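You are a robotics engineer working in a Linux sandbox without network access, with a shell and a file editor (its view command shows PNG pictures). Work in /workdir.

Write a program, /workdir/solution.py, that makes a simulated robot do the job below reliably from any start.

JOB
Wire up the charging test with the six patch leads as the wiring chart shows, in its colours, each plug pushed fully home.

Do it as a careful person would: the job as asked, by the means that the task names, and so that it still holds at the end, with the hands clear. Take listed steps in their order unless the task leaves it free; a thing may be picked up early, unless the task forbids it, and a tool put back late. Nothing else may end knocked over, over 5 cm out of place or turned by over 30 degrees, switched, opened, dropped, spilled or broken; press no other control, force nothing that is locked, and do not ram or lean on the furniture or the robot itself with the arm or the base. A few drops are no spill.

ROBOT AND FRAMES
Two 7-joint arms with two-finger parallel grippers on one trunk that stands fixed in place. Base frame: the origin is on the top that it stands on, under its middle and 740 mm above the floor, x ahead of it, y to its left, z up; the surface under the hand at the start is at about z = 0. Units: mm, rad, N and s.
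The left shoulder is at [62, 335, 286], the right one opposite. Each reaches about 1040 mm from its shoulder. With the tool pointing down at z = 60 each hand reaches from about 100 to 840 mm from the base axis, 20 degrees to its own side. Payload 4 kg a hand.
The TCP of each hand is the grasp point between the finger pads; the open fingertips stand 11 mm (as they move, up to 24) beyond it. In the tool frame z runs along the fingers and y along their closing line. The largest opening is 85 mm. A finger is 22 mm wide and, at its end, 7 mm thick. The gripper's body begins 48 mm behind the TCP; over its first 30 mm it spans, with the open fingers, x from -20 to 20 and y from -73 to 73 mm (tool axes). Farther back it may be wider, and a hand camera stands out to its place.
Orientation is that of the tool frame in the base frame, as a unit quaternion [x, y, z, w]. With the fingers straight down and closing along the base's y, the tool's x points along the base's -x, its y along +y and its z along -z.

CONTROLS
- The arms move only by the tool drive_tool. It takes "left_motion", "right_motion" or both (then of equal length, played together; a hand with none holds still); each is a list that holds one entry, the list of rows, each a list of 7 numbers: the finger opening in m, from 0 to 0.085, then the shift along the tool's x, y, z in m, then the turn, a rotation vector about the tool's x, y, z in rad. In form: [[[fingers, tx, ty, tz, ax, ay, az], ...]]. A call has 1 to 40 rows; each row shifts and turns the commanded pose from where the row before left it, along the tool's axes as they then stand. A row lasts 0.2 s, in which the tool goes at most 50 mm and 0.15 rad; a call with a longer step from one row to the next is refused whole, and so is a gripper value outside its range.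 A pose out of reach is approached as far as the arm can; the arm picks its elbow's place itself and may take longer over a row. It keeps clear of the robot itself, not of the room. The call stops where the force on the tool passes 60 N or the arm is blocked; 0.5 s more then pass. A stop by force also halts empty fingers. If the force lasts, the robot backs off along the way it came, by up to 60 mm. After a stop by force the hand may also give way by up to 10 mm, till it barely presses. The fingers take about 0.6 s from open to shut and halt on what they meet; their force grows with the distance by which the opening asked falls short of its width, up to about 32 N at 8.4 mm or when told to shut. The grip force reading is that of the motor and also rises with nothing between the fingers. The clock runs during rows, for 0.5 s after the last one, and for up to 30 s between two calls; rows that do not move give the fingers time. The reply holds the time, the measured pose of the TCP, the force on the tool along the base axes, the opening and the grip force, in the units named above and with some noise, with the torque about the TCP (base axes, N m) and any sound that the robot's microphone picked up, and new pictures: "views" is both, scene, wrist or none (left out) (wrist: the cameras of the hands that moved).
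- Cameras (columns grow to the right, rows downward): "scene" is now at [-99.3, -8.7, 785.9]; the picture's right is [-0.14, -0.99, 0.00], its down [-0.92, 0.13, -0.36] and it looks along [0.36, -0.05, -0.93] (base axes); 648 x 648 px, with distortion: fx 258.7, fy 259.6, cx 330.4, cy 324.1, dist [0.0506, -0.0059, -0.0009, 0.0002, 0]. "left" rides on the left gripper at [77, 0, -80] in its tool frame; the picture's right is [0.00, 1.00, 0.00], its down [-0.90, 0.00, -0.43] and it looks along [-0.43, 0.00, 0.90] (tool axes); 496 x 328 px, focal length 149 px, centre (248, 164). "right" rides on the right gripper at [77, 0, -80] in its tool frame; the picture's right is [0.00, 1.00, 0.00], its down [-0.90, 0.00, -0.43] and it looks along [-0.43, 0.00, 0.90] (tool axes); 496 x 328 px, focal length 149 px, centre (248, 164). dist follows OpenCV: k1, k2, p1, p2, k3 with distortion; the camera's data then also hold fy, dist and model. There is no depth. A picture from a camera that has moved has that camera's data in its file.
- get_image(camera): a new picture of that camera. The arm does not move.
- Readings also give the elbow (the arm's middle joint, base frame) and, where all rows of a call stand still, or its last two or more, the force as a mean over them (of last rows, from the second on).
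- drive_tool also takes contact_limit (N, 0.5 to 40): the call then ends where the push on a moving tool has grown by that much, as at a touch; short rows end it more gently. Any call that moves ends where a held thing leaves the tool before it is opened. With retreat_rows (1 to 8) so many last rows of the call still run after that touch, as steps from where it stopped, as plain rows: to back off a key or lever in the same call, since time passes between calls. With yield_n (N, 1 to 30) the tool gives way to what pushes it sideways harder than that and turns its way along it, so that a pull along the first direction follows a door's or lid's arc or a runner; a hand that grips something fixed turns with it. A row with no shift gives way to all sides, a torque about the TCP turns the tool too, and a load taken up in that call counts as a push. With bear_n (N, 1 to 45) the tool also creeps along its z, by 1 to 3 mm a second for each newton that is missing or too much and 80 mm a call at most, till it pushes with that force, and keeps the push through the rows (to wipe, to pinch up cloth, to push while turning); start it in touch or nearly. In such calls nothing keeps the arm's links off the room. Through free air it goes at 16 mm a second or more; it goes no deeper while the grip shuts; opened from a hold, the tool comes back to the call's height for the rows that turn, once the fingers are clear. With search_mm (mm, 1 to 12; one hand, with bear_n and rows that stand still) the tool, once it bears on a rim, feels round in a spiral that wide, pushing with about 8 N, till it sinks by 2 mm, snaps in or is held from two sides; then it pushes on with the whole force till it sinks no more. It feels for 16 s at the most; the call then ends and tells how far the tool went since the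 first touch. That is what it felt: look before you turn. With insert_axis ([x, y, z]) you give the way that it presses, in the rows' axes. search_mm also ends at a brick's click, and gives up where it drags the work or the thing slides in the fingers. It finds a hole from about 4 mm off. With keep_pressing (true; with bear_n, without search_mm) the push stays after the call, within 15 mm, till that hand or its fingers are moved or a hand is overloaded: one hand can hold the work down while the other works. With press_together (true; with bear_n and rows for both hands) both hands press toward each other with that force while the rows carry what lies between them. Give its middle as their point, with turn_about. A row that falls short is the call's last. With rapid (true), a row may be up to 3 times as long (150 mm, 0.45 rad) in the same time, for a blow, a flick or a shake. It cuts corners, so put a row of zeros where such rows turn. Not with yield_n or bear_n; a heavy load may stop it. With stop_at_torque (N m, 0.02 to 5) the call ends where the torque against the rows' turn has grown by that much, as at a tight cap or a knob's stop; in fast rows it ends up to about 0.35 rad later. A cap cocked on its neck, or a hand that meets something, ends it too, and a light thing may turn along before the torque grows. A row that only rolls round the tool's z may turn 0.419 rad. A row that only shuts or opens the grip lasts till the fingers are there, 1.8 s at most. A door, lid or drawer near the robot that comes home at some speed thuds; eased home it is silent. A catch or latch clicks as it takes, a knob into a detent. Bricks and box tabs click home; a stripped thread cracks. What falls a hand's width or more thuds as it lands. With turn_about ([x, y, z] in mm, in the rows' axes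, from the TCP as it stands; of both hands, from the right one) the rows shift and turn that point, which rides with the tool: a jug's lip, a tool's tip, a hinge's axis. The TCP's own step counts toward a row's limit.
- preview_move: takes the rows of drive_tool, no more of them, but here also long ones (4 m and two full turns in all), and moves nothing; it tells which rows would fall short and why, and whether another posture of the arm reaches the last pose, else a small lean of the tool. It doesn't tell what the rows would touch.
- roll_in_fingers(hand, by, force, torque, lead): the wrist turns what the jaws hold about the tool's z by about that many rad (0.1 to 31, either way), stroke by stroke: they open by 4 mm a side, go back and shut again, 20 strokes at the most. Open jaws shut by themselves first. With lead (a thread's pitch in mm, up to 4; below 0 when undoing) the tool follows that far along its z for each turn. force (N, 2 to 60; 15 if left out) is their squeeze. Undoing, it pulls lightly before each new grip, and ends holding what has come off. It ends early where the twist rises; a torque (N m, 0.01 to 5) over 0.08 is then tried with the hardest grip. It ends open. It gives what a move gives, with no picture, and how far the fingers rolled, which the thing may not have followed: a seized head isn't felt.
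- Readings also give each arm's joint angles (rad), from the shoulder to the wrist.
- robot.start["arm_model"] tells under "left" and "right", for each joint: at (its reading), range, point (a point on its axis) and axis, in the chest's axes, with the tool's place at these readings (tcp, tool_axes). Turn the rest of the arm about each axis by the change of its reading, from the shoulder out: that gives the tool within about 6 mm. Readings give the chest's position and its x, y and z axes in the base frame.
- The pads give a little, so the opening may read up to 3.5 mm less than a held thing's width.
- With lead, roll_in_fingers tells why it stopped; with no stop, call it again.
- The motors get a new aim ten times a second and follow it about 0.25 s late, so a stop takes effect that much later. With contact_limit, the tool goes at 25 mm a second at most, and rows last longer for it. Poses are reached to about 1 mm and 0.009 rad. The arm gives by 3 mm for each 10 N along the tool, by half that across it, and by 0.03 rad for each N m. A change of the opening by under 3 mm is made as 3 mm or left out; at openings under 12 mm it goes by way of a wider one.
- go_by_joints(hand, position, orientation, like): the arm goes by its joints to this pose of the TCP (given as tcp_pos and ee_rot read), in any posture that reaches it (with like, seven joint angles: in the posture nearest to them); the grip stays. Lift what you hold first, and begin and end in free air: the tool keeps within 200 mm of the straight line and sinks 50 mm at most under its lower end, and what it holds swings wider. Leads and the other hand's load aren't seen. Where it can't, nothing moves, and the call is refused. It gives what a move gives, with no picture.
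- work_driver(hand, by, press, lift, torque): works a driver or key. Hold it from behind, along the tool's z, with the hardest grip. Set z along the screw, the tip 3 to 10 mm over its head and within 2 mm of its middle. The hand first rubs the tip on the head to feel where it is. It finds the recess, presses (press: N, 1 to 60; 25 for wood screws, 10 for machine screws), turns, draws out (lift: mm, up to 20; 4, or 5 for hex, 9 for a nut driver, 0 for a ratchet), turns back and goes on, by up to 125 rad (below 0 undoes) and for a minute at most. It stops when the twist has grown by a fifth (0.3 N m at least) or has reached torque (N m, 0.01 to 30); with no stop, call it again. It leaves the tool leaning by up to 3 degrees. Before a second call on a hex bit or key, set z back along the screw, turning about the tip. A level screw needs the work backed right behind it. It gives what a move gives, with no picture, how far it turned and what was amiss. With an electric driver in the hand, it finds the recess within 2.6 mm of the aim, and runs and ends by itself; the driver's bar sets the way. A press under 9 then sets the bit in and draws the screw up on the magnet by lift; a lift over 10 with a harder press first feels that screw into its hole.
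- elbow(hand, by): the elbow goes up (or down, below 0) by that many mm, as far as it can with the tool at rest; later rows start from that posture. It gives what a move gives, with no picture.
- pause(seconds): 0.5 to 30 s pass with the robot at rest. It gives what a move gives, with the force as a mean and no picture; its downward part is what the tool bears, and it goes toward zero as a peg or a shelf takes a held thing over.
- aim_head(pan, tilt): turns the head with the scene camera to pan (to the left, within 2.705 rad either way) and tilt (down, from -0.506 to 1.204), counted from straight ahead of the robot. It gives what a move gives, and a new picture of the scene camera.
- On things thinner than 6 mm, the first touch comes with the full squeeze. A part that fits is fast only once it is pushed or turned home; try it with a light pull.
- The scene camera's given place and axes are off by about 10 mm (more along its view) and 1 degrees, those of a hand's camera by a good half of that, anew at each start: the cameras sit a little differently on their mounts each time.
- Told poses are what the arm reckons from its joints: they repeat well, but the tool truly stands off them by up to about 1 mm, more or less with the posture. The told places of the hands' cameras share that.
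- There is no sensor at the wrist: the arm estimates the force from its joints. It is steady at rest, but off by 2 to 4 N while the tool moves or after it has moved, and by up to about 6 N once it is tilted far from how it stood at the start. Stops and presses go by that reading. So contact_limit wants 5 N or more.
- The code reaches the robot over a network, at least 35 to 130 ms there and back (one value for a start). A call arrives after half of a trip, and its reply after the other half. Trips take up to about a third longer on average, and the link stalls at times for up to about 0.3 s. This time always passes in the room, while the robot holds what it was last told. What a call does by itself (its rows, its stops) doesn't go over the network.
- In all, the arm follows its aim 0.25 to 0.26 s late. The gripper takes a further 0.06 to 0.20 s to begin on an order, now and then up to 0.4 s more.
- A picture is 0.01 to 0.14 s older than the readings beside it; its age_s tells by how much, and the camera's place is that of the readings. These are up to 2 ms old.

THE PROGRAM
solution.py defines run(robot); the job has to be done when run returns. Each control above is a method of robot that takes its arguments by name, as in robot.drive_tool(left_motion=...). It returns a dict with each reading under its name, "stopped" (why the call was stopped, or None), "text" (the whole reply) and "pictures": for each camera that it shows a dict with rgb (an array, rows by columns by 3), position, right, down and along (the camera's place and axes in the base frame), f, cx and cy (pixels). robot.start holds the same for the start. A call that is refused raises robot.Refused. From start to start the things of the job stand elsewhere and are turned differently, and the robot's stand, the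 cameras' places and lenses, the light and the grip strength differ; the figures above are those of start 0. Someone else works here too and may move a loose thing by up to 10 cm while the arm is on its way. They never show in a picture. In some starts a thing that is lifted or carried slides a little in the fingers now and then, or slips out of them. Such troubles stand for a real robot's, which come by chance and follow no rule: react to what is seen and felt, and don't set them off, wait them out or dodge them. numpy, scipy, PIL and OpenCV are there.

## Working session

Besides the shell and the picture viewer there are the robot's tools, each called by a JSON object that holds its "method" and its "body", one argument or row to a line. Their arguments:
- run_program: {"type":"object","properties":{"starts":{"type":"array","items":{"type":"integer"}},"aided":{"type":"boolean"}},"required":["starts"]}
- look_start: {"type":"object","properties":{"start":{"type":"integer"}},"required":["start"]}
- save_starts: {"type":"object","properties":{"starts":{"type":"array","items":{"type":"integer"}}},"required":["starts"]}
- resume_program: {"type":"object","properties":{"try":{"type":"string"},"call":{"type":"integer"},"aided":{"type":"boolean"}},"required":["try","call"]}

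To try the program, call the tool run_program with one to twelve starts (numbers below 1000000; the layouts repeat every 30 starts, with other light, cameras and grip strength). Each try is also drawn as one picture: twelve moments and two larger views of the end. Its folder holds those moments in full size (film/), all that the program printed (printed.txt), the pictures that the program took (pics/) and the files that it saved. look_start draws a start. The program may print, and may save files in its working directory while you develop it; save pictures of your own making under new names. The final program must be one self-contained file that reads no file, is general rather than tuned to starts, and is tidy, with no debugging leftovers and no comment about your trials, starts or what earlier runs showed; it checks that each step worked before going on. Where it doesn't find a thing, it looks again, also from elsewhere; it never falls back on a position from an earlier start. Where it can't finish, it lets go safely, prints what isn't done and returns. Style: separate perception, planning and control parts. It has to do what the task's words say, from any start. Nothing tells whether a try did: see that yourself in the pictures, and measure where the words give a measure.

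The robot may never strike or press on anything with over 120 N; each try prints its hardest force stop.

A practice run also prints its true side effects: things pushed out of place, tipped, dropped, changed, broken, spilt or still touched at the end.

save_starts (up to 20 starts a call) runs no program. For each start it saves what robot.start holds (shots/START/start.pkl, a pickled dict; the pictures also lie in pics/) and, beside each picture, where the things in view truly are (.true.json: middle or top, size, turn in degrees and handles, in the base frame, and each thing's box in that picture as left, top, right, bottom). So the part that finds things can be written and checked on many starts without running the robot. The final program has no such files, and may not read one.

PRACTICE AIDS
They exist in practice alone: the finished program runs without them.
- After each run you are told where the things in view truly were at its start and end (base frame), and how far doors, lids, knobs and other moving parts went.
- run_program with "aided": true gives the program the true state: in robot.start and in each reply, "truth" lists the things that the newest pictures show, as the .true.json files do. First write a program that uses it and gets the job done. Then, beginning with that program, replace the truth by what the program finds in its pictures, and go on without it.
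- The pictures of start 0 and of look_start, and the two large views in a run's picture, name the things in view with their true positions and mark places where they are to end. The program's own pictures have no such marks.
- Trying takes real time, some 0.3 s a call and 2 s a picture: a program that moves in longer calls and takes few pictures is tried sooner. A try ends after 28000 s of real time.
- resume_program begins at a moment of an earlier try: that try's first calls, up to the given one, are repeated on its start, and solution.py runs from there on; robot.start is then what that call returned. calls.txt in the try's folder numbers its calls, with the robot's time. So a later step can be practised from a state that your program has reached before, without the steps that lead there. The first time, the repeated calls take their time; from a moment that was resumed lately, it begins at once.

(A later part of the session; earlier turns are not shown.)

```bash
cd /workdir && cat src/50_reach.py src/60_plan.py
```

```text
# ======================================================================================================
# Planning: what the arms can reach
# ======================================================================================================

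# Heights of the TCP: over all fixtures, with a short lead hanging over them, with its lower plug on the bench.
CRUISE_HEIGHT, HANGING_HEIGHT, LANDING_HEIGHT = 215.0, 340.0, 170.0
SPREAD = 70.0  # how far the hand moves sideways once that plug has landed, to open the lead into a V
TOOL_OUTLINE = np.array([(x, side * y, z) for near, far, y, z in (
    (-11, 11, 22, 24), (-20, 20, 45, -22), (-20, 20, 68, -56), (-40, 40, 60, -85), (60, 95, 18, -62),
    (60, 95, 18, -98), (-46, 46, 46, -120), (-46, 85, 46, -170), (-46, 85, 46, -210), (-46, 46, 46, -260))
    for x in (near, far) for side in (-1, 0, 1)], float)

Posture = namedtuple('Posture', 'joints elbow wrist')


def shoulder_of(hand):
    return SHOULDER * [1, SIDE[hand], 1]


def posture(hand, pose, swivel=0.0):
    """The elbow-up posture at this pose with the elbow swung outward by swivel; None out of reach."""
    mirror = np.array([1, SIDE[hand], 1])
    axes = pose.axes * np.outer(mirror, mirror)
    wrist = pose.position * mirror - WRIST_TO_TCP * axes[:, 2]
    span = np.linalg.norm(wrist - SHOULDER)
    if not UPPER_ARM - FOREARM < span < UPPER_ARM + FOREARM:
        return None
    line = (wrist - SHOULDER) / span
    raised = unit(UP - line[2] * line)
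    along = (UPPER_ARM ** 2 - FOREARM ** 2 + span ** 2) / (2 * span)
    upper = (along * line + np.sqrt(UPPER_ARM ** 2 - along ** 2) * (turn(-swivel * line) @ raised)) / UPPER_ARM
    elbow = SHOULDER + UPPER_ARM * upper
    q1, q2 = -np.arctan2(upper[1], upper[0]), np.arccos(upper[2])
    frame = turn([0, 0, -q1]) @ turn([0, q2, 0])
    fore = frame.T @ unit(wrist - elbow)
    q3, q4 = np.arctan2(fore[1], fore[0]), np.arccos(fore[2])
    rest = (frame @ turn([0, 0, q3]) @ turn([0, q4, 0])).T @ axes * [-1, -1, 1]
    q5, q6, q7 = np.arctan2(rest[1, 2], rest[0, 2]), np.arccos(rest[2, 2]), np.arctan2(rest[2, 1], -rest[2, 0])
    return Posture(np.array([q1, q2, q3, q4, q5, q6, q7]), elbow * mirror, wrist * mirror)


def joint_margin(found):
    """How far a posture is from the joints' limits, full stretch and a straight wrist."""
    if found is None:
        return -1.0
    q1, _, _, q4, q5, q6, q7 = found.joints
    return min(2.9 - abs(q1), 2.48 - q4, (q4 - 0.42) / 2, 2.2 - abs(q5), 1.98 - q6, q6 - 0.2, (2.95 - abs(q7)) / 2)


def instrument_gap(panel, points):
    """How far each point is from the block that holds the instruments with their dials and rocker."""
    u, out, z = panel.local(points)
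    knobs = np.hypot(np.maximum(out - 13, 0), np.maximum(np.abs(z - 94) - 22, 0))
    beside = np.maximum(np.abs(u - 278) - 320, 0)
    block = np.hypot(np.maximum(out, 0), np.maximum(z - 162, 0))
    return np.hypot(np.minimum(block, np.where(u > 120, knobs, np.inf)), beside)


def fixture_gap(panel, points, columns=HANDS):
    """How far each point is from the instruments, the wall, the camera's mast and the arms' columns."""
    from_mast = np.hypot(points[:, 0], points[:, 1])
    gaps = [instrument_gap(panel, points), WALL_U - panel.local(points)[0], from_mast - MAST_RADIUS,
            np.maximum(from_mast - MAST_FOOT_RADIUS, points[:, 2] - MAST_FOOT_HEIGHT)]
    u, out, z = panel.local(points)
    for socket in panel.plugged:
        gaps.append(np.hypot(np.maximum(out - STANDS_OUT, 0), np.maximum(np.hypot(u - SOCKETS[socket], z - SOCKET_HEIGHT) - 12, 0)))
    for column in columns:
        offset = points - shoulder_of(column)
        offset[:, 2] = np.maximum(offset[:, 2], 0)
        gaps.append(np.linalg.norm(offset, axis=1) - ARM_RADIUS - 8)
    return np.min(gaps, 0)


def ease(hand, pose, panel):
    """Above 0 where the hand can take this pose without touching anything; 1 is ample."""
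    upright, swung = posture(hand, pose), posture(hand, pose, 0.6)
    if upright is None:
        return -1.0
    shares = np.linspace(0, 1, 6)[:, None]
    links = np.vstack([part for found in (upright, swung) for part in (
        found.elbow + shares * (found.wrist - found.elbow), found.elbow + 0.6 * shares * (shoulder_of(hand) - found.elbow))])
    other = [name for name in HANDS if name != hand]
    return min(max(joint_margin(upright), joint_margin(swung)) / 0.25,
               (fixture_gap(panel, links, other).min() - ARM_RADIUS - 10) / 30,
               (fixture_gap(panel, pose.to_base(TOOL_OUTLINE)).min() - 5) / 15, 1.0)


def bearing(hand, pose):
    """The wrist's direction and distance from the shoulder, and the tool's yaw from that within the wrist's range."""
    offset = pose.position - WRIST_TO_TCP * pose.axes[:, 2] - shoulder_of(hand)
    azimuth = np.arctan2(offset[1], offset[0])
    return np.array([azimuth, np.hypot(*offset[:2]), SIDE[hand] * (SIDE[hand] * (lean_of(pose.axes)[0] - azimuth) % (2 * np.pi))])


def yaw_change(hand, start, goal):
    """By how much the tool turns from start to goal, the way round that the wrist can follow."""
    azimuth, _, twist = bearing(hand, goal) - bearing(hand, start)
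    return wrap(azimuth) + twist


def sweep(hand, start, goal, curved=False):
    """Poses along a straight line, or along a curve round the shoulder."""
    lean, shift = np.array(lean_of(start.axes)), goal.position - start.position
    change = np.r_[yaw_change(hand, start, goal), (lean_of(goal.axes) - lean)[1:]]
    (azimuth, span, _), (goal_azimuth, goal_span, _) = bearing(hand, start), bearing(hand, goal)
    count = int(max(np.linalg.norm(shift) / 40, np.linalg.norm(change) / 0.13)) + 1
    way = []
    for share in np.arange(1, count + 1) / count:
        position, axes = start.position + share * shift, tool_axes(*(lean + share * change))
        if curved:
            wrist = (span + share * (goal_span - span)) * heading(azimuth + share * wrap(goal_azimuth - azimuth))
            position[:2] = (shoulder_of(hand) + wrist + WRIST_TO_TCP * axes[:, 2])[:2]
        way.append(Pose(position, axes))
    return way


def at_height(pose, height):
    return Pose(np.array([*pose.position[:2], height]), pose.axes)


def upright(pose):
    return Pose(pose.position, tool_axes(lean_of(pose.axes)[0]))


def routes(hand, start, goal, panel, lowest=0.0, tether=None):
    """Free ways from start to goal that cross at the height lowest or above, the plainest first.

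    A tether is a point and the distance from it within which the hand has to stay.
    """
    level = max(lowest, start.position[2], goal.position[2])
    least = min(ease(hand, start, panel), ease(hand, goal, panel), 0.05) - 0.05
    anchor, length = tether or (start.position, np.inf)
    length = max(length, *(np.linalg.norm(pose.position - anchor) + 15 for pose in (start, goal)))
    for height in sorted({level, *(max(level, CRUISE_HEIGHT + more) for more in (-60, 0, 60))}):
        over_start, over_goal = at_height(start, height), at_height(goal, height)
        middle = Pose(np.array([300.0, 0, height]), tool_axes(SIDE[hand] * rad(60)))
        for by_way_of, curved in itertools.product(([], [upright(over_start), upright(over_goal)], [middle]), (False, True)):
            corners = [start, over_start, *by_way_of, over_goal, goal]
            way = [pose for a, b in zip(corners, corners[1:]) for pose in sweep(hand, a, b, curved)
                   if not (np.allclose(a.position, b.position) and np.allclose(a.axes, b.axes))]
            if all(np.linalg.norm(pose.position - anchor) < length and ease(hand, pose, panel) >= least for pose in way):
                yield way or [goal]


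def within_reach(hand, pose, panel):
    """The pose, leaning toward the shoulder or away from it as far as the arm needs; None if that is no help."""
    pivot = np.cross(UP, unit((shoulder_of(hand) - pose.position) * [1, 1, 0]))
    leaning = (Pose(pose.position, turn(lean * pivot) @ pose.axes) for lean in rad([0, 12, -12, 24, -24, 36]))
    return next((other for other in leaning if ease(hand, other, panel) > 0.3), None)


def lifting_way(hand, pose, panel):
    """The way up from the pose till a short lead hangs free; None if there is none."""
    tops = (within_reach(hand, at_height(pose, HANGING_HEIGHT - lower), panel) for lower in (0, 60))
    return next(([pose.shifted(50 * UP), top] for top in tops if top), None)


def landing_way(hand, pose, aside, panel):
    """The way down toward the pose on which a hanging lead's other plug lands aside, and what is lost of SPREAD."""
    for lost in (0, 20, 40):
        over = pose.shifted((SPREAD - lost) * aside)
        way = [within_reach(hand, at_height(place, height), panel) for place, height in (
            (pose, HANGING_HEIGHT), (over, LANDING_HEIGHT + 70), (over, LANDING_HEIGHT))]
        if all(way):
            return way, lost
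    return None, np.inf


def look_poses(hand, panel, target, height, near_yaw):
    """Poses that put the hand's camera over the target at about this height, the handiest first."""
    rated = []
    for swing, tilt, extra in itertools.product(rad(np.arange(-150, 181, 30)), rad([0, -15, 15]), (0, 50, 100)):
        axes = tool_axes(near_yaw + swing, tilt)
        camera = target + (height + extra) * (UP - np.tan(tilt + rad(3)) * heading(near_yaw + swing))
        pose = Pose(camera - axes @ CAMERA_IN_TOOL, axes)
        comfort = ease(hand, pose, panel)
        if comfort > 0.2 and panel.local(camera)[1] > 30:
            rated.append((comfort - 0.5 * abs(tilt) - extra / 100 - 0.3 * abs(swing), pose))
    return [pose for _, pose in sorted(rated, key=lambda entry: -entry[0])]



# ======================================================================================================
# Planning: grasps, places and the next step
# ======================================================================================================

PAD_END, PAD_HALF_WIDTH = 24.0, 11.0
# A short lead as it lies after landing, along the held plug and aside of it: its cord, its other plug, that one's turn.
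LANDED_CORD = np.array([(-60, 0), (-100, 0), (-135, 8), (-150, 30), (-125, 55), (-90, 70)], float)
LANDED_PLUG, LANDED_TURN = np.array([-35.0, 100.0]), rad(45)
# Each of these links (by its first socket) comes after those that need the bench before it for their second plug.
AFTER = {'bank S-': ('bank S+',), 'ammeter COM': ('switch OUT', 'bank S-'), 'charger -': ('charger +', 'ammeter COM')}


class Grasp(namedtuple('Grasp', 'hand flip tilt station skew')):
    """The fingertips touch the bench beside a plug or cord, at station along it.

    flip puts the camera at the pin's side. Fingers that come down at a skew turn the thing as they shut.
    """

    def opening(self, handle):
        return handle.WIDTH + (28 if self.skew else 14)

    def yaw(self, handle):
        return handle.yaw + np.pi * self.flip + self.skew

    def pose(self, handle):
        axes = tool_axes(self.yaw(handle), self.tilt)
        pad_end = handle.at(self.station) * [1, 1, 0] + PAD_HALF_WIDTH * abs(np.sin(self.tilt)) * UP
        return Pose(pad_end - PAD_END * axes[:, 2], axes)

    def holding(self, handle):
        """The hand's pose once the fingers have shut and the thing is laid as the handle lies."""
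        return self._replace(skew=0.0).pose(handle)

    def offsets(self, handle, ground, taken):
        """The sideways offsets at which the fingers can come down round the handle, the least crowded first.

        The crowding is what else lies under or between the fingers: 0 if nothing, 1 for about a cord.
        """
        reach, rated = self.opening(handle) / 2 + 7, []
        for offset in (0, -4.5, 4.5):
            fingers = handle._replace(centre=handle.at(self.station, offset), yaw=self.yaw(handle))
            points = fingers.at(*np.meshgrid(np.arange(-12, 13, 2), np.linspace(-reach, reach, int(reach) + 1)))
            beside = np.abs((points - handle.centre) @ right_of(handle)) > handle.WIDTH / 2 + 2.5
            rated.append((ground.read(taken, points[beside]).sum() / 10 + abs(offset) / 40, offset))
        return sorted(rated)


def inserting_grasp(hand):
    """The grasp that keeps the fingers clear of the panel and the dials when the plug is home."""
    return Grasp(hand, 0, rad(22), -4.3, 0.0)


def carrying_grasps(skews):
    return [Grasp(hand, flip, rad(tilt), -3 + (-1) ** flip * tilt / 5.5, rad(skew))
            for hand, flip, tilt, skew in itertools.product(HANDS, (0, 1), (0, 12, -12, 24, -24, 36, -36), skews)]


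def seated_pose(hand, panel, socket, roll=0.0):
    """The hand's pose with the plug home in the socket."""
    plug = Plug(None, panel.socket(socket, FRONT), panel.yaw, 0)
    level = inserting_grasp(hand).pose(plug).shifted((SOCKET_HEIGHT - BODY_RADIUS) * UP)
    spin = turn(roll * panel.inward)
    return Pose(plug.centre + spin @ (level.position - plug.centre), spin @ level.axes)


def pressing_pose(hand, panel, socket, short):
    """The hand's pose with its fingers beside the boot of a plug that is so far short of home."""
    seat = seated_pose(hand, panel, socket, inserting_roll(hand, panel, socket)[0])
    return seat.shifted(8 * seat.axes[:, 2] - (28.5 + short) * panel.inward)


def standing_off(seat, panel):
    """The pose from which the hand approaches a socket, given its pose at the seat."""
    return seat.shifted(20 * UP - 63 * panel.inward)


def inserting_roll(hand, panel, socket):
    """The least roll about the pin with which the hand reaches the socket at ease, and that ease."""
    rated = []
    for roll in rad([0, 7, 14, 21]) * -SIDE[hand]:
        pose = seated_pose(hand, panel, socket, roll)
        reach = min(joint_margin(posture(hand, pose.shifted(-out * panel.inward), 0.3)) for out in (0, 70))
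        rated.append((min(reach / 0.15, 1) - abs(roll), roll))
    comfort, roll = max(rated)
    return roll, comfort


def inserting_hands(panel, socket):
    comforts = {hand: inserting_roll(hand, panel, socket)[1] for hand in HANDS}
    return [hand for hand in HANDS if comforts[hand] >= min(max(comforts.values()), 0.7)]


def right_of(plug):
    return heading(plug.yaw - np.pi / 2)


def spots(plugs, along, across=0.0):
    """Points along each of the plugs and across it, to the left."""
    centres, yaws = np.array([plug.centre for plug in plugs]), np.array([plug.yaw for plug in plugs])
    ahead = np.stack([np.cos(yaws), np.sin(yaws), 0 * yaws], 1)[:, None]
    along, across = (np.reshape(v, (-1, 1)) for v in (along, across))
    return centres[:, None] + along * ahead + across * np.cross(UP, ahead)


def bights_of(lead):
    """Places to hold the lead's cord by, each with its distance along the lead from the first plug."""
    last = len(lead.cord) - 6 if lead.socket is None else min(len(lead.cord) - 6, 30)
    runs = [(index, lead.cord[index + 2] - lead.cord[index - 2]) for index in range(6, last, 6)]
    return [(Bight(lead.colour, lead.cord[index], np.arctan2(run[1], run[0]), 1.0), index * CORD_STEP - TAIL) for index, run in runs]
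< truncated lines 293-372 >
            return np.inf
        failed = sum(3 + 3 * (grasp == tried) for centre, tried in self.setbacks if np.linalg.norm(centre - handle.centre) < 12)
        risk = 3 * self.shade(spots([handle], 0), self.loops)[0] + 10 * max(0.7 - handle.score, 0)
        return 2 * (1 - comfort) + failed + risk + 0.4 * (grasp.hand != self.working_hand)

    def crowding(self, grasp, handle):
        return grasp.offsets(handle, self.ground, self.taken)[0][0]

    def inserting(self, plug, socket, lifted):
        """The cost and the grasp for taking the plug straight to the socket."""
        rated = []
        for hand, seat in self.seats[socket].items():
            grasp = inserting_grasp(hand)
            twist = 0 if lifted else twist_cost(plug.colour, hand, grasp.pose(plug), seat)
            rated.append((self.grasp_cost(grasp, plug, lifted) + twist, grasp))
        return min(rated)

    def carrying(self, handle, lifted):
        """The grasps that can move the plug or cord, each with its cost, the best first."""
        rated = []
        for skews in ((0,), (-35, 35)):
            if not rated or rated[0][0] > 2.5:
                costs = [(self.grasp_cost(grasp, handle, lifted), grasp) for grasp in carrying_grasps(skews)]
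                rated += [(cost + 0.6 * abs(grasp.tilt) + 2 * abs(grasp.skew) + 2.5 * self.crowding(grasp, handle), grasp)
                          for cost, grasp in costs if cost < np.inf]
                rated.sort()
        return rated

    def wiring_cost(self, wiring):
        """The cost of landing the second plug for this wiring and of taking it from there to its socket."""
        waiting = wiring.waiting(self.panel)
        lost = min(landing_way(hand, standing_off(seat, self.panel), wiring.side * self.panel.along, self.panel)[1]
                   for hand, seat in self.seats[wiring.first].items())
        return lost / 15 + self.shade(spots([waiting], [TAIL, TIP]), self.loops)[0] + min(self.inserting(waiting, wiring.second, False)[0], 12)


class Moves:
    """Finds the cheapest way to move a lead for some purpose."""

    def __init__(self, layout):
        self.layout, self.panel = layout, layout.panel

    def places(self, colour, us, outs, swings):
        return [Plug(colour, self.panel.at(u, out, BODY_RADIUS), wrap(self.panel.yaw + swing), 1.0)
                for u, out, swing in itertools.product(us, outs, rad(swings))]

    def displaced(self, handle):
        """The handle at other places round about, turned as it is."""
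        return [handle._replace(centre=handle.centre + distance * heading(direction))
                for distance, direction in itertools.product((50, 80, 115, 150, 190, 230), rad(np.arange(0, 360, 20)))]

    def laying_cost(self, handle, grasp, side, place):
        pose = grasp.holding(place)
        comfort = min(ease(grasp.hand, pose.shifted(height * UP), self.panel) for height in (0, 65))
        if comfort <= 0:
            return np.inf
        if side:
            return 1.5 * (1 - comfort) + landing_way(grasp.hand, pose, side * right_of(place), self.panel)[1] / 25
        return 1.5 * (1 - comfort) + twist_cost(handle.colour, grasp.hand, grasp.pose(handle), pose)

    def best_lay(self, lead, handle, places, side=0):
        """The cheapest Lay that takes the handle to one of the places."""
        best, grasps = NO_STEP, self.layout.carrying(handle, bool(side))[:8]
        for cost, place, onward in sorted(places, key=lambda entry: entry.cost)[:500] if grasps else ():
            if cost + grasps[0][0] >= best.cost:
                break
            if onward:
                cost += min(self.layout.inserting(*onward, bool(side))[0], 8)
            for grasp_cost, grasp in grasps:
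                if cost + grasp_cost >= best.cost:
                    break
                best = cheapest([best, Lay(cost + grasp_cost + self.laying_cost(handle, grasp, side, place), lead, handle, grasp, side, place)])
        return best

    def staging(self, lead, wiring, keep_clear=(), keep_off=None):
        """Lifts the whole lead and lays it on free bench, ready for the wiring and off the spans to keep clear."""
        layout, options = self.layout, []
        room = layout.room_without(lead.spine())
        helds = self.places(lead.colour, np.arange(-200, 641, 28), (70, 100, 130, 165, 200, 240, 280), np.arange(-150, 181, 30))
        for plug in lead.plugs:
            side = lead.curl(plug)
            landings = [held._replace(centre=held.at(*LANDED_PLUG * [1, -side]), yaw=held.yaw - side * LANDED_TURN) for held in helds]
            cords = spots(helds, *(LANDED_CORD * [1, -side]).T)
            outlines = np.concatenate([cords, spots(helds, [TAIL, TIP]), spots(landings, [TAIL, TIP])], 1)
            costs = layout.tightness(room, helds, 5) + layout.tightness(room, landings, 15)
            costs += np.minimum((layout.ground.read(room, cords) < 12).sum(1), 3) + layout.shade(cords, layout.loops) / 3
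            costs += np.maximum(25 - fixture_gap(self.panel, outlines.reshape(-1, 3)), 0).reshape(len(helds), -1).max(1) / 5
            costs += np.linalg.norm(outlines[:, -3] - plug.centre, axis=1) / 400 + 0.3 * np.abs([held.yaw for held in helds])
            for weight, spans in keep_clear:
                costs += weight * layout.shade(outlines, spans)
            if keep_off is not None:
                costs += 6 * (cKDTree(keep_off).query(outlines)[0].min(1) < 30)
            firsts = helds if side == wiring.side else landings
            options.append(self.best_lay(lead, plug, [Place(cost + (side != wiring.side), held, (first, wiring.first))
                                                      for cost, held, first in zip(costs, helds, firsts)], side))
        return cheapest(options)

    def shifting(self, lead, plug, socket, anchor):
        """Lays one plug ready for the socket while its cord's other end stays at anchor."""
        plugs = self.places(plug.colour, SOCKETS[socket] + np.arange(-180, 141, 20), (75, 95, 120, 150, 185, 220, 260),
                            [0, 25, -25, 55, -55, 90, -90])
        costs = self.layout.tightness(self.layout.room_without(plug.spine()), plugs, 6)
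        slack = CORD_LENGTH[plug.colour] - 80
        places = [Place(cost + max(np.linalg.norm(place.at(TAIL) - anchor) - slack, 0) / 8 + 0.7 * abs(wrap(place.yaw - self.panel.yaw))
                        + np.linalg.norm(place.centre - self.panel.socket(socket, 90)) / 150, place, (place, socket))
                  for cost, place in zip(costs, plugs) if np.linalg.norm(place.centre - plug.centre) > 25]
        return self.best_lay(lead, plug, places)

    def freeing(self, lead):
        """Draws the cord over the bench so that its first plug comes to lie in the open."""
        layout, plug = self.layout, lead.plugs[0]
        room, options = layout.room_without(lead.spine()), []
        for bight, run in bights_of(lead):
            targets = self.displaced(bight)
            pulls = [target.centre - plug.centre for target in targets]
            trailing = [plug._replace(centre=plug.centre + unit(pull) * max(np.linalg.norm(pull) - run, 0),
                                      yaw=np.arctan2(-pull[1], -pull[0])) for pull in pulls]
            centres = np.array([after.centre for after in trailing])
            costs = layout.tightness(room, trailing, 10) + layout.shade(spots(targets, 0), layout.loops)
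            costs += np.linalg.norm(pulls, axis=1) / 300
            costs += np.maximum(110 - fixture_gap(self.panel, centres), 0) / 15 + 8 * (np.linalg.norm(centres - plug.centre, axis=1) < 30)
            if lead.socket:
                reach = np.linalg.norm(spots(targets, 0)[:, 0] - self.panel.socket(lead.socket, STANDS_OUT), axis=1)
                costs += np.where(reach > CORD_LENGTH[lead.colour] - run + 10, np.inf, 0)
            options.append(self.best_lay(lead, bight, [Place(cost, target, None) for cost, target in zip(costs, targets)]))
        return cheapest(options)

    def drawing_out(self, lead, spans, keep_off=None):
        """Takes the long lead where it lies deepest under the spans, or on the points to keep off, and draws that part away."""
        layout, options = self.layout, []
        room = layout.room_without(lead.spine())

        def depth(points, under):
            nearness = -np.inf if keep_off is None else 30 - cKDTree(keep_off).query(points)[0]
            return np.maximum(self.panel.depth_in_loops(points, under), nearness)

        handles = [*lead.plugs, *(bight for bight, _ in bights_of(lead))]
        depths = np.array([depth(handle.spine(), spans).max() for handle in handles])
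        for handle, own_depth in zip(handles, depths):
            if own_depth > -40:
                targets = self.displaced(handle)
                centres = spots(targets, 0)[:, 0]
                passed = layout.ground.read(room, np.linspace(handle.centre, centres, 12)[3:]) < 20
                costs = np.maximum(depth(centres, [SOCKET_U[[0, -1]]]) + 95, 0) / 15 + layout.tightness(room, targets, 10) / 3
                costs += np.linalg.norm(centres - handle.centre, axis=1) / 150 + 3 * passed.mean(0) + (depths.max() - own_depth) / 25
                costs += self.panel.local(handle.centre)[1] / 100
                options.append(self.best_lay(lead, handle, [Place(cost, target, None) for cost, target in zip(costs, targets)]))
        return cheapest(options)


class Planner:
    """Chooses the next step: it inserts a plug, or lays a lead ready for that or out of another's way."""

    def __init__(self, layout, lays):
        self.layout, self.panel, self.moves, self.lays = layout, layout.panel, Moves(layout), lays
        self.open = [link for link in CHART if link not in layout.wired]

    def or_freeing(self, lead, lay):
        """The lay, or else a pull at the cord where that is easier; both get dearer the more the lead was moved."""
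        if lay.cost > 11:
            turned = lead._replace(plugs=lead.plugs[::-1], cord=lead.cord[::-1])
            lay = cheapest([lay] + [dearer(self.moves.freeing(end), 10) for end in (lead, turned)[:len(lead.plugs)]])
        return dearer(lay, 2 + 2 * self.lays[lead.colour])

    def inserting(self, lead, plug, socket, side=0):
        cost, grasp = self.layout.inserting(plug, socket, bool(side))
        return Insert(cost + 6 * self.layout.crowding(grasp, plug), lead, plug, grasp, side, socket)

    def plugging(self, lead, plug, socket, anchor):
        """The best step toward getting this plug into the socket while the rest of its lead stays at anchor."""
        direct = self.inserting(lead, plug, socket)
        if direct.cost < 3:
            return direct
        return cheapest([direct, self.or_freeing(lead, self.moves.shifting(lead, plug, socket, anchor))])

    def beginning(self, lead, wiring):
        """The best step toward the wiring with this loose short lead."""
        direct = cheapest(dearer(self.inserting(lead, plug, wiring.first, wiring.side), 10 * (lead.curl(plug) != wiring.side))
                          for plug in lead.plugs)
        if direct.cost < 3:
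            return direct
        return cheapest([direct, self.or_freeing(lead, self.moves.staging(lead, wiring))])

    def wirings(self, link):
        """The ways to wire a short link, each with its cost, the best first."""
        ways = [Wiring(link[0], *order, side) for order in (link[1:], link[:0:-1]) for side in (-1, 1)]
        return sorted((self.layout.wiring_cost(wiring), wiring) for wiring in ways)

    def clearing(self, lead, wiring, wanted):
        """The best step that takes a lead out of the way of the wiring and off the lead that is wanted for it."""
        keep_off = wanted.spine() if wanted is not lead else None
        if lead.colour == 'black':
            return dearer(self.moves.drawing_out(lead, wiring.spans(), keep_off), 2 + 2 * self.lays['black'])
        own = [link for link in self.open if link[0] == lead.colour][-1]
        others = [(SOCKETS[left], SOCKETS[right]) for colour, left, right in self.open if colour not in (lead.colour, 'black')]
        return self.or_freeing(lead, self.moves.staging(lead, self.wirings(own)[0][1], [(3, wiring.spans()), (0.5, others)], keep_off))

    def in_the_way(self, wanted, wiring):
        """The leads that have to be moved before the wanted one can be wired like this."""
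        leads = [lead for lead in self.layout.leads if lead is not wanted]
        return [lead for lead in leads if self.panel.depth_in_loops(lead.spine(), wiring.spans()).max() > 8
                or self.layout.covers(lead, wanted)]

    def short_step(self, links):
        """The best step toward one of these short links; no other lead is to lie under its loop once it is wired."""
        layout, options = self.layout, []
        band = [(SOCKETS[left], SOCKETS[right]) for colour, left, right in self.open if colour != 'black']
        for link in links:
            for (cost, wiring), lead in itertools.product(self.wirings(link), layout.leads):
                if lead.colour == link[0]:
                    in_the_way = self.in_the_way(lead, wiring)
                    cost += 3 * (link[0] != 'red') + 4 * (link[0] == 'red' and self.panel.depth_in_loops(lead.spine(), band).max() < 0)
                    options.append((cost + 10 * len(in_the_way), wiring, lead, in_the_way))
        best = NO_STEP
        for cost, wiring, lead, in_the_way in sorted(options, key=lambda option: option[0])[:5]:
            if cost + 2 * len(in_the_way) < best.cost:
                on_top = [upper for upper in layout.leads if any(layout.covers(upper, lower) for lower in in_the_way)]
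                movable = {id(other): other for other in in_the_way + on_top}.values()
                steps = [dearer(self.clearing(other, wiring, lead), 4 * sum(layout.covers(upper, other) for upper in layout.leads))
                         for other in movable]
                if cheapest(steps).cost > 20 * len(in_the_way):
                    steps.append(dearer(self.beginning(lead, wiring), 20 * len(in_the_way)))
                best = cheapest([best, dearer(cheapest(steps), cost)])
        return best

    def next_step(self):
        leads = self.layout.leads
        for colour, *sockets in self.open:
            for socket, other in (sockets, sockets[::-1]):
                if other in self.panel.plugged:
                    return cheapest(self.plugging(lead, lead.plugs[0], socket, self.panel.socket(other, STANDS_OUT))
                                    for lead in leads if lead.socket == other)
        due = [link for link in self.open if all(socket in self.panel.plugged for socket in AFTER.get(link[1], ()))]
        if due[0][0] != 'black':
            return self.short_step(due)
        return cheapest(self.plugging(lead, plug, socket, lead.plugs[index - 1].at(TAIL))
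                        for lead in leads for index, plug in enumerate(lead.plugs) for socket in due[0][1:])
```

```bash
cd /workdir && sed -n 108,195p src/60_plan.py
```

```text
    """Places to hold the lead's cord by, each with its distance along the lead from the first plug."""
    last = len(lead.cord) - 6 if lead.socket is None else min(len(lead.cord) - 6, 30)
    runs = [(index, lead.cord[index + 2] - lead.cord[index - 2]) for index in range(6, last, 6)]
    return [(Bight(lead.colour, lead.cord[index], np.arctan2(run[1], run[0]), 1.0), index * CORD_STEP - TAIL) for index, run in runs]


def twist_cost(colour, hand, start, goal):
    """The cost of twisting a cord that stays on the bench while the hand goes from start to goal."""
    return (0.12 if colour == 'black' else 0.35) * yaw_change(hand, start, goal) ** 2


class Wiring(namedtuple('Wiring', 'colour first second side')):
    """A way to wire a short lead: while one plug goes into the first socket, the other waits to one side (1 is right)."""

    def spans(self):
        return [(SOCKETS[self.first], SOCKETS[self.second]), (SOCKETS[self.first], SOCKETS[self.first] + 125 * self.side)]

    def waiting(self, panel):
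        return Plug(self.colour, panel.at(SOCKETS[self.first] + LANDED_PLUG[1] * self.side, 85, BODY_RADIUS),
                    panel.yaw - self.side * LANDED_TURN, 1.0)


# With a side, the whole lead goes through the air and its other plug lands to that side of the held one.
Insert = namedtuple('Insert', 'cost lead handle grasp side socket')
Lay = namedtuple('Lay', 'cost lead handle grasp side place')
Place = namedtuple('Place', 'cost place onward')  # onward: a plug as it will lie, and the socket that it is to go to
NO_STEP = Lay(np.inf, *[None] * 5)


def cheapest(steps):
    return min(steps, key=lambda step: step.cost, default=NO_STEP)


def dearer(step, by):
    return step._replace(cost=step.cost + by)


class Layout:
    """Rates grasps and places with the leads as they lie now. Costs of a few units are harmless."""

    def __init__(self, ground, panel, leads, setbacks, working_hand):
        self.ground, self.panel, self.leads = ground, panel, leads
        self.setbacks, self.working_hand = setbacks, working_hand
        self.wired = [link for link in CHART if all(socket in panel.plugged for socket in link[1:])]
        self.loops = panel.loops(link for link in self.wired if link[0] != 'black')
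        pins = [plug.at(np.arange(FRONT, TIP, 2)) for lead in leads for plug in lead.plugs]
        self.taken = np.maximum(ground.taken(), ground.near(pins, 2))
        self.seats = {socket: {hand: seated_pose(hand, panel, socket) for hand in inserting_hands(panel, socket)}
                      for socket in SOCKETS}

    def room_without(self, points):
        """The distance from each cell to the nearest thing, leaving out what lies along the points."""
        taken = (self.taken > 0) & ~self.ground.near(points, 10) | (self.ground.sharpness == 0) & ~self.ground.near(points, 25)
        for lead in self.leads:
            spine = lead.spine()
            taken |= self.ground.near(spine[cKDTree(points[:, :2]).query(spine[:, :2])[0] > 2], 3)
        return cv2.distanceTransform((~taken).astype(np.uint8), cv2.DIST_L2, 3)

    def shade(self, points, spans):
        """For each row of points, the cost of lying under or close to loops on these spans."""
        return np.clip((self.panel.depth_in_loops(points, spans).max(1) + 15) / 8, 0, 7)

    def tightness(self, room, plugs, margin):
        """For each plug, the cost of having less than this margin of free bench round its fingers' room."""
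        spines = spots(plugs, [TAIL - 30, TAIL, REAR, -6, 6, TIP - 8])
        free = (self.ground.read(room, spines) + [22, 10, 0, 0, 0, 12]).min(1)
        return np.maximum(21 + margin - free, 0) / 8 + 3 * (free < 19) + self.shade(spines[:, 1:], self.loops)

    def covers(self, upper, lower):
        """Whether one lead lies on top of the other anywhere."""
        spine = lower.spine()
        touching = spine[cKDTree(upper.spine()[:, :2]).query(spine[:, :2])[0] < 5]
        if upper is lower or not len(touching):
            return False
        around = touching[:, None] + 1.3 * np.array([[0, 0, 0], X_STEP, -X_STEP, Y_STEP, -Y_STEP])
        return self.ground.read(cv2.dilate(self.ground.layer(lower.colour), np.ones((2, 2))), around).mean(1).min() < 0.35

    def grasp_cost(self, grasp, handle, lifted):
        """The cost of reaching the handle like this and raising it, with the whole lead if lifted."""
        pose = grasp.pose(handle)
        comfort = ease(grasp.hand, pose, self.panel)
        if comfort > 0:
            comfort = min(comfort, ease(grasp.hand, pose.shifted(55 * UP), self.panel))
        if comfort <= 0 or handle.score == 0 or lifted and not lifting_way(grasp.hand, pose, self.panel):
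            return np.inf
        failed = sum(3 + 3 * (grasp == tried) for centre, tried in self.setbacks if np.linalg.norm(centre - handle.centre) < 12)
        risk = 3 * self.shade(spots([handle], 0), self.loops)[0] + 10 * max(0.7 - handle.score, 0)
        return 2 * (1 - comfort) + failed + risk + 0.4 * (grasp.hand != self.working_hand)
```

```bash
cd /workdir && cat src/70_hand.py src/80_bench.py
```

```text
# ======================================================================================================
# Control: one hand
# ======================================================================================================

OPEN, AJAR, SHUT = 26.0, 19.0, 0.0
SNAG = 12.0  # N
PARKED = Pose(np.array([480.0, 330.0, 715.0]), tool_axes(rad(90), 0, rad(-45)))  # of the left hand


class Trouble(Exception):
    """A step didn't work."""


class NoWay(Trouble):
    """The hand can't get to a pose, and hasn't moved."""


class Hand:
    """Moves one hand and keeps its latest readings and its commanded pose (aim)."""

    def __init__(self, robot, name):
        self.robot, self.name = robot, name
        self.opening, self.mount, self.parked, self.sounds = 85.0, np.zeros(6), False, ''
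        self.note(robot.start)
        self.aim, self.settled, self.trail = self.pose, 0, []

    def note(self, reply):
        self.reply = reply
        self.pose = Pose(np.array(reply[f'{self.name}_tcp_pos'], float),
                         Rotation.from_quat(reply[f'{self.name}_ee_rot']).as_matrix())
        self.force = np.array(reply[f'{self.name}_ft_force'], float)
        self.width = reply[f'{self.name}_gripper_width']
        self.sounds += f' {reply.get("heard") or ""}'.rstrip()

    def rows(self, poses):
        return [[self.opening / 1000, *((b.position - a.position) @ a.axes / 1000).tolist(),
                 *turn_between(a.axes, b.axes).tolist()] for a, b in zip([self.aim] + poses, poses)]

    def steps(self, way, step):
        """The way cut into one pose for each row."""
        poses = []
        for a, b in zip([self.aim] + way, way):
            shift, spin = b.position - a.position, turn_between(a.axes, b.axes)
            count = int(max(np.linalg.norm(shift) / (step + 0.5), np.linalg.norm(spin) / 0.145)) + 1
            poses += [Pose(a.position + share * shift, a.axes @ turn(share * spin))
                      for share in np.arange(1, count + 1) / count]
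        return poses

    def drive(self, way, step=40.0, rest=0, picture=False, **options):
        """Drives along the way, step mm a row, and rests for some rows; False if the robot stopped it."""
        poses = self.steps(way, step)
        poses += [poses[-1] if poses else self.aim] * rest
        while poses:
            now, width = poses[:40], self.width
            try:
                self.note(self.robot.drive_tool(**{f'{self.name}_motion': [self.rows(now)]}, **options,
                                                views='wrist' if picture and len(poses) <= 40 else 'none'))
            except self.robot.Refused as refusal:
                raise Trouble(f'the {self.name} hand refused a move ({refusal})') from refusal
            stopped, done, self.aim = self.reply['stopped'], len(now), now[-1]
            if stopped:
                done = 1 + int(np.argmin([np.linalg.norm(np.r_[pose.position - self.pose.position,
                                                               200 * turn_between(pose.axes, self.pose.axes)]) for pose in now]))
                self.aim, self.settled = self.pose, 0
            self.trail += now[:done]
            if stopped and not ('left the tool' in stopped and abs(self.width - width) < 1.5):
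                return False
            poses = self.steps(poses[done:], step) if stopped else poses[done:]
        return True

    def move(self, way, step=40.0, picture=False):
        """Drives through free air and makes sure that the hand arrives. A cord that snags stops it."""
        for _ in range(3):
            finished = self.drive(way, step, int(picture), picture, **({'contact_limit': SNAG} if self.opening == SHUT else {}))
            shift, spin = self.pose.position - self.aim.position, turn_between(self.aim.axes, self.pose.axes)
            arrived = np.linalg.norm(shift) < 2.5 and np.linalg.norm(spin) < 0.025
            self.settled = self.settled + 1 if arrived else 1
            share = max(1 / self.settled, 0.2)
            self.aim = Pose(self.aim.position + share * shift, self.aim.axes @ turn(share * spin))
            if finished and arrived:
                return
            if not finished or np.linalg.norm(shift) > 15 or np.linalg.norm(self.force) > SNAG:
                break
            way = way[-1:]
        raise Trouble(f'the {self.name} hand did not get to {way[-1].position.round()}: {self.reply["stopped"]}')

    def can_drive(self, way):
        """Whether the robot itself expects to follow the way."""
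        way = way[::-1][::len(way) // 40 + 1][::-1]
        try:
            return 'fall short' not in self.robot.preview_move(**{f'{self.name}_motion': [self.rows(way)]})['text']
        except self.robot.Refused:
            return False

    def swing(self, pose):
        """Goes to a pose in free air by the joints, into the elbow-up posture; False if it can't."""
        try:
            self.note(self.robot.go_by_joints(hand=self.name, position=pose.position.tolist(),
                                              orientation=Rotation.from_matrix(pose.axes).as_quat().tolist(),
                                              like=posture(self.name, pose, 0.2).joints.tolist()))
        except self.robot.Refused:
            return False
        self.aim, self.settled = self.pose, 0
        return np.linalg.norm(self.pose.position - pose.position) < 10

    def grip(self, opening, picture=False):
        if opening != self.opening:
            self.opening = opening
            self.drive([], rest=4 if opening == SHUT else 2, picture=picture)

    def picture(self):
        """The picture at the present pose."""
        if self.name not in self.reply.get('pictures', {}):
            self.reply = dict(self.reply, pictures=self.robot.get_image(camera=self.name)['pictures'])
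        return self.reply['pictures'][self.name]

    def view(self):
        return View(self.picture(), self.mount)


# ======================================================================================================
# Control: getting about and looking
# ======================================================================================================

# Poses for calibrating the left hand's camera (y, out, z, then yaw, tilt and roll in degrees).
FIRST_SIGHT_POSES = ((-50, 100, 150, 0, 40, 0), (-70, 95, 135, 0, 25, 0), (-130, 90, 130, 0, 30, 0), (0, 85, 170, 15, 25, 0))
CALIBRATION_POSES = ((-50, 75, 100, 0, 30, 0), (-60, 65, 140, 0, 45, 15), (-120, 60, 130, 0, 10, 0),
                     (-30, 65, 95, 35, 30, 0), (-120, 65, 95, -25, 30, 0), (-150, 75, 100, 0, 35, -20))
SURVEY_HEIGHT, INSPECTION_HEIGHT, CLOSE_HEIGHT = 240.0, 210.0, 170.0  # of the camera
CLEAR_HEIGHT = 90.0  # of the TCP, with the fingers over all plugs and cords


class Bench:
    """Both hands, of which one works while the other is parked, and the instrument row."""

    def __init__(self, robot):
        self.robot = robot
        self.hands = {name: Hand(robot, name) for name in HANDS}
        self.panel, self.ground, self.sightings = None, None, []

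    def park(self, hand):
        if hand.parked:
            return
        if hand.pose.position[2] < CRUISE_HEIGHT + 40:
            hand.drive([at_height(hand.aim, CRUISE_HEIGHT + 45)])
        mirror = np.array([1, SIDE[hand.name], 1])
        if not hand.swing(Pose(PARKED.position * mirror, PARKED.axes * np.outer(mirror, mirror))):
            raise Trouble(f'the {hand.name} arm could not be parked')
        hand.parked = True

    def take(self, name):
        """The named hand, ready to work, with the other one out of the way."""
        for other in self.hands.values():
            if other.name != name:
                self.park(other)
        hand = self.hands[name]
        if hand.parked:
            self.unfold(hand)
        hand.grip(OPEN)
        return hand

    def unfold(self, hand):
        if not hand.swing(Pose(np.array([300.0, 0, CRUISE_HEIGHT + 60]), tool_axes(SIDE[hand.name] * rad(20)))):
            raise Trouble(f'the {hand.name} arm could not be brought to the bench')
        hand.parked = False

    def travel(self, hand, goal, lowest=0.0, step=40.0, picture=False, tether=None):
        for way in itertools.islice(routes(hand.name, hand.aim, goal, self.panel, lowest, tether), 8):
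            if hand.can_drive(way):
                return hand.move(way, step, picture)
        raise NoWay(f'the {hand.name} hand has no way to {goal.position.round()}')

    def visit(self, hand, pose):
        """Takes the empty hand to a pose for a picture; False if it can't get there."""
        try:
            if ease(hand.name, pose, self.panel) > 0:
                self.travel(hand, pose, lowest=CLEAR_HEIGHT, picture=True)
                return True
        except NoWay:
            pass
        return False

    def find_instruments(self):
        """Finds the instrument row roughly with the scene camera."""
        picture = self.robot.start['pictures']['scene']
        for pan in (0.0, -0.4, 0.4, None):
            self.panel, fit = find_panel(View(picture), np.arange(280, 560, 5), np.arange(40, 460, 5),
                                         rad(np.arange(-16, 17, 2)))
            if fit > 0.65:
                return
            if pan is not None:
                for hand in self.hands.values():
                    self.park(hand)
                picture = self.robot.aim_head(pan=pan, tilt=1.1)['pictures']['scene']
        raise Trouble('the instruments were not found')

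    def sight_sockets(self, hand, slack, least):
        """Adds the sockets in the hand's picture to the sightings and fits the panel and mounts anew."""
        found = find_sockets(hand.view(), self.panel, slack)
        if len(found) < least:
            return False
        sightings = self.sightings + [(hand.name, hand.picture(), found)]
        panel, mounts, misfit = adjust(self.panel, sightings)
        if misfit > 0.4:
            return False
        self.panel, self.sightings = panel, sightings
        for name, mount in mounts.items():
            self.hands[name].mount = mount
        return True

    def calibrate(self, name):
        """Measures the sockets and the hand camera's mount from several sides."""
        hand, side = self.take(name), SIDE[name]

        def pose_at(y, out, z, yaw, tilt, roll):
            u = self.panel.local([self.panel.origin[0], side * y, 0])[0]
            return Pose(self.panel.at(u, out, z), tool_axes(self.panel.yaw + side * rad(yaw), rad(tilt), side * rad(roll)))

        for values in FIRST_SIGHT_POSES:
            if not self.sightings and self.visit(hand, pose_at(*values)):
                self.sight_sockets(hand, slack=55, least=6)
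        good = 0
        for further, (y, out, *rest) in itertools.product((0, 25, -12), CALIBRATION_POSES if self.sightings else ()):
            if good < len(CALIBRATION_POSES) and self.visit(hand, pose_at(y, out + further, *rest)):
                good += self.sight_sockets(hand, *((20, 5) if good < 3 else (8, 3)))
        if good < 3:
            raise Trouble(f'the {name} camera did not find the sockets')

    def prepare(self):
        self.find_instruments()
        for hand in self.hands.values():
            self.park(hand)
        for name in HANDS[::-1]:
            self.calibrate(name)
        self.ground = Ground([-45, self.panel.origin[1] - WALL_U, 4], (int(self.panel.origin[0]) + 105, 1150))

    def look(self, hand, target, height, yaw=None):
        """A view from above the target, or None if this hand can't get there."""
        yaw = lean_of(hand.aim.axes)[0] if yaw is None else yaw
        for pose in look_poses(hand.name, self.panel, target * [1, 1, 0], height, yaw)[:4]:
            if self.visit(hand, pose):
                self.ground.add(hand.view(), hand.pose, self.panel)
                return hand.view()
        return None

    def survey(self):
        """Looks at those parts of the bench that haven't been seen since they last changed."""
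        cell = 10
        points = grid(self.ground.corner, cell * Y_STEP, cell * X_STEP, *(np.array(self.ground.sharpness.shape[::-1]) // cell))
        u, out, _ = self.panel.local(points)
        wanted = (out > 20) & (u > -170) & (u < 760) & (points[..., 0] > 70)
        wanted &= fixture_gap(self.panel, points.reshape(-1, 3)).reshape(u.shape) > 20
        footprint = cv2.getStructuringElement(cv2.MORPH_ELLIPSE, (21, 21)).astype(np.float32)
        for name in sorted(HANDS, key=lambda name: self.hands[name].parked):
            untried = wanted.copy()
            while True:
                missing = (untried & (self.ground.read(self.ground.sharpness, points) < 0.3)).astype(np.float32)
                if cv2.blur(missing, (5, 5)).max() < 0.35:
                    break
                gain = cv2.filter2D(missing, -1, footprint, borderType=cv2.BORDER_CONSTANT) + 0.3 * cv2.blur(missing, (7, 7)) * 49
                gain *= (out > 75) / (1 + np.linalg.norm(points - self.hands[name].aim.position * [1, 1, 0], axis=2) / 900)
                target = points[np.unravel_index(gain.argmax(), gain.shape)]
                if look_poses(name, self.panel, target * [1, 1, 0], SURVEY_HEIGHT, 0):
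                    self.look(self.take(name), target, SURVEY_HEIGHT)
                    wanted &= np.linalg.norm(points - target, axis=2) > 60
                untried &= np.linalg.norm(points - target, axis=2) > 100

    def leads(self):
        """The leads that aren't wired yet, and whether all their loose plugs were found."""
        found = []
        for colour in COLOURS:
            plugged = [[socket for socket in sockets if socket in self.panel.plugged] for wanted, *sockets in CHART if wanted == colour]
            if any(len(sockets) < 2 for sockets in plugged):
                found += find_leads(self.ground, self.panel, colour, plugged.count([]), [sockets[0] for sockets in plugged if len(sockets) == 1])
        return found, sum(plug.score > 0 for lead in found for plug in lead.plugs) + len(self.panel.plugged) == 2 * len(CHART)
```

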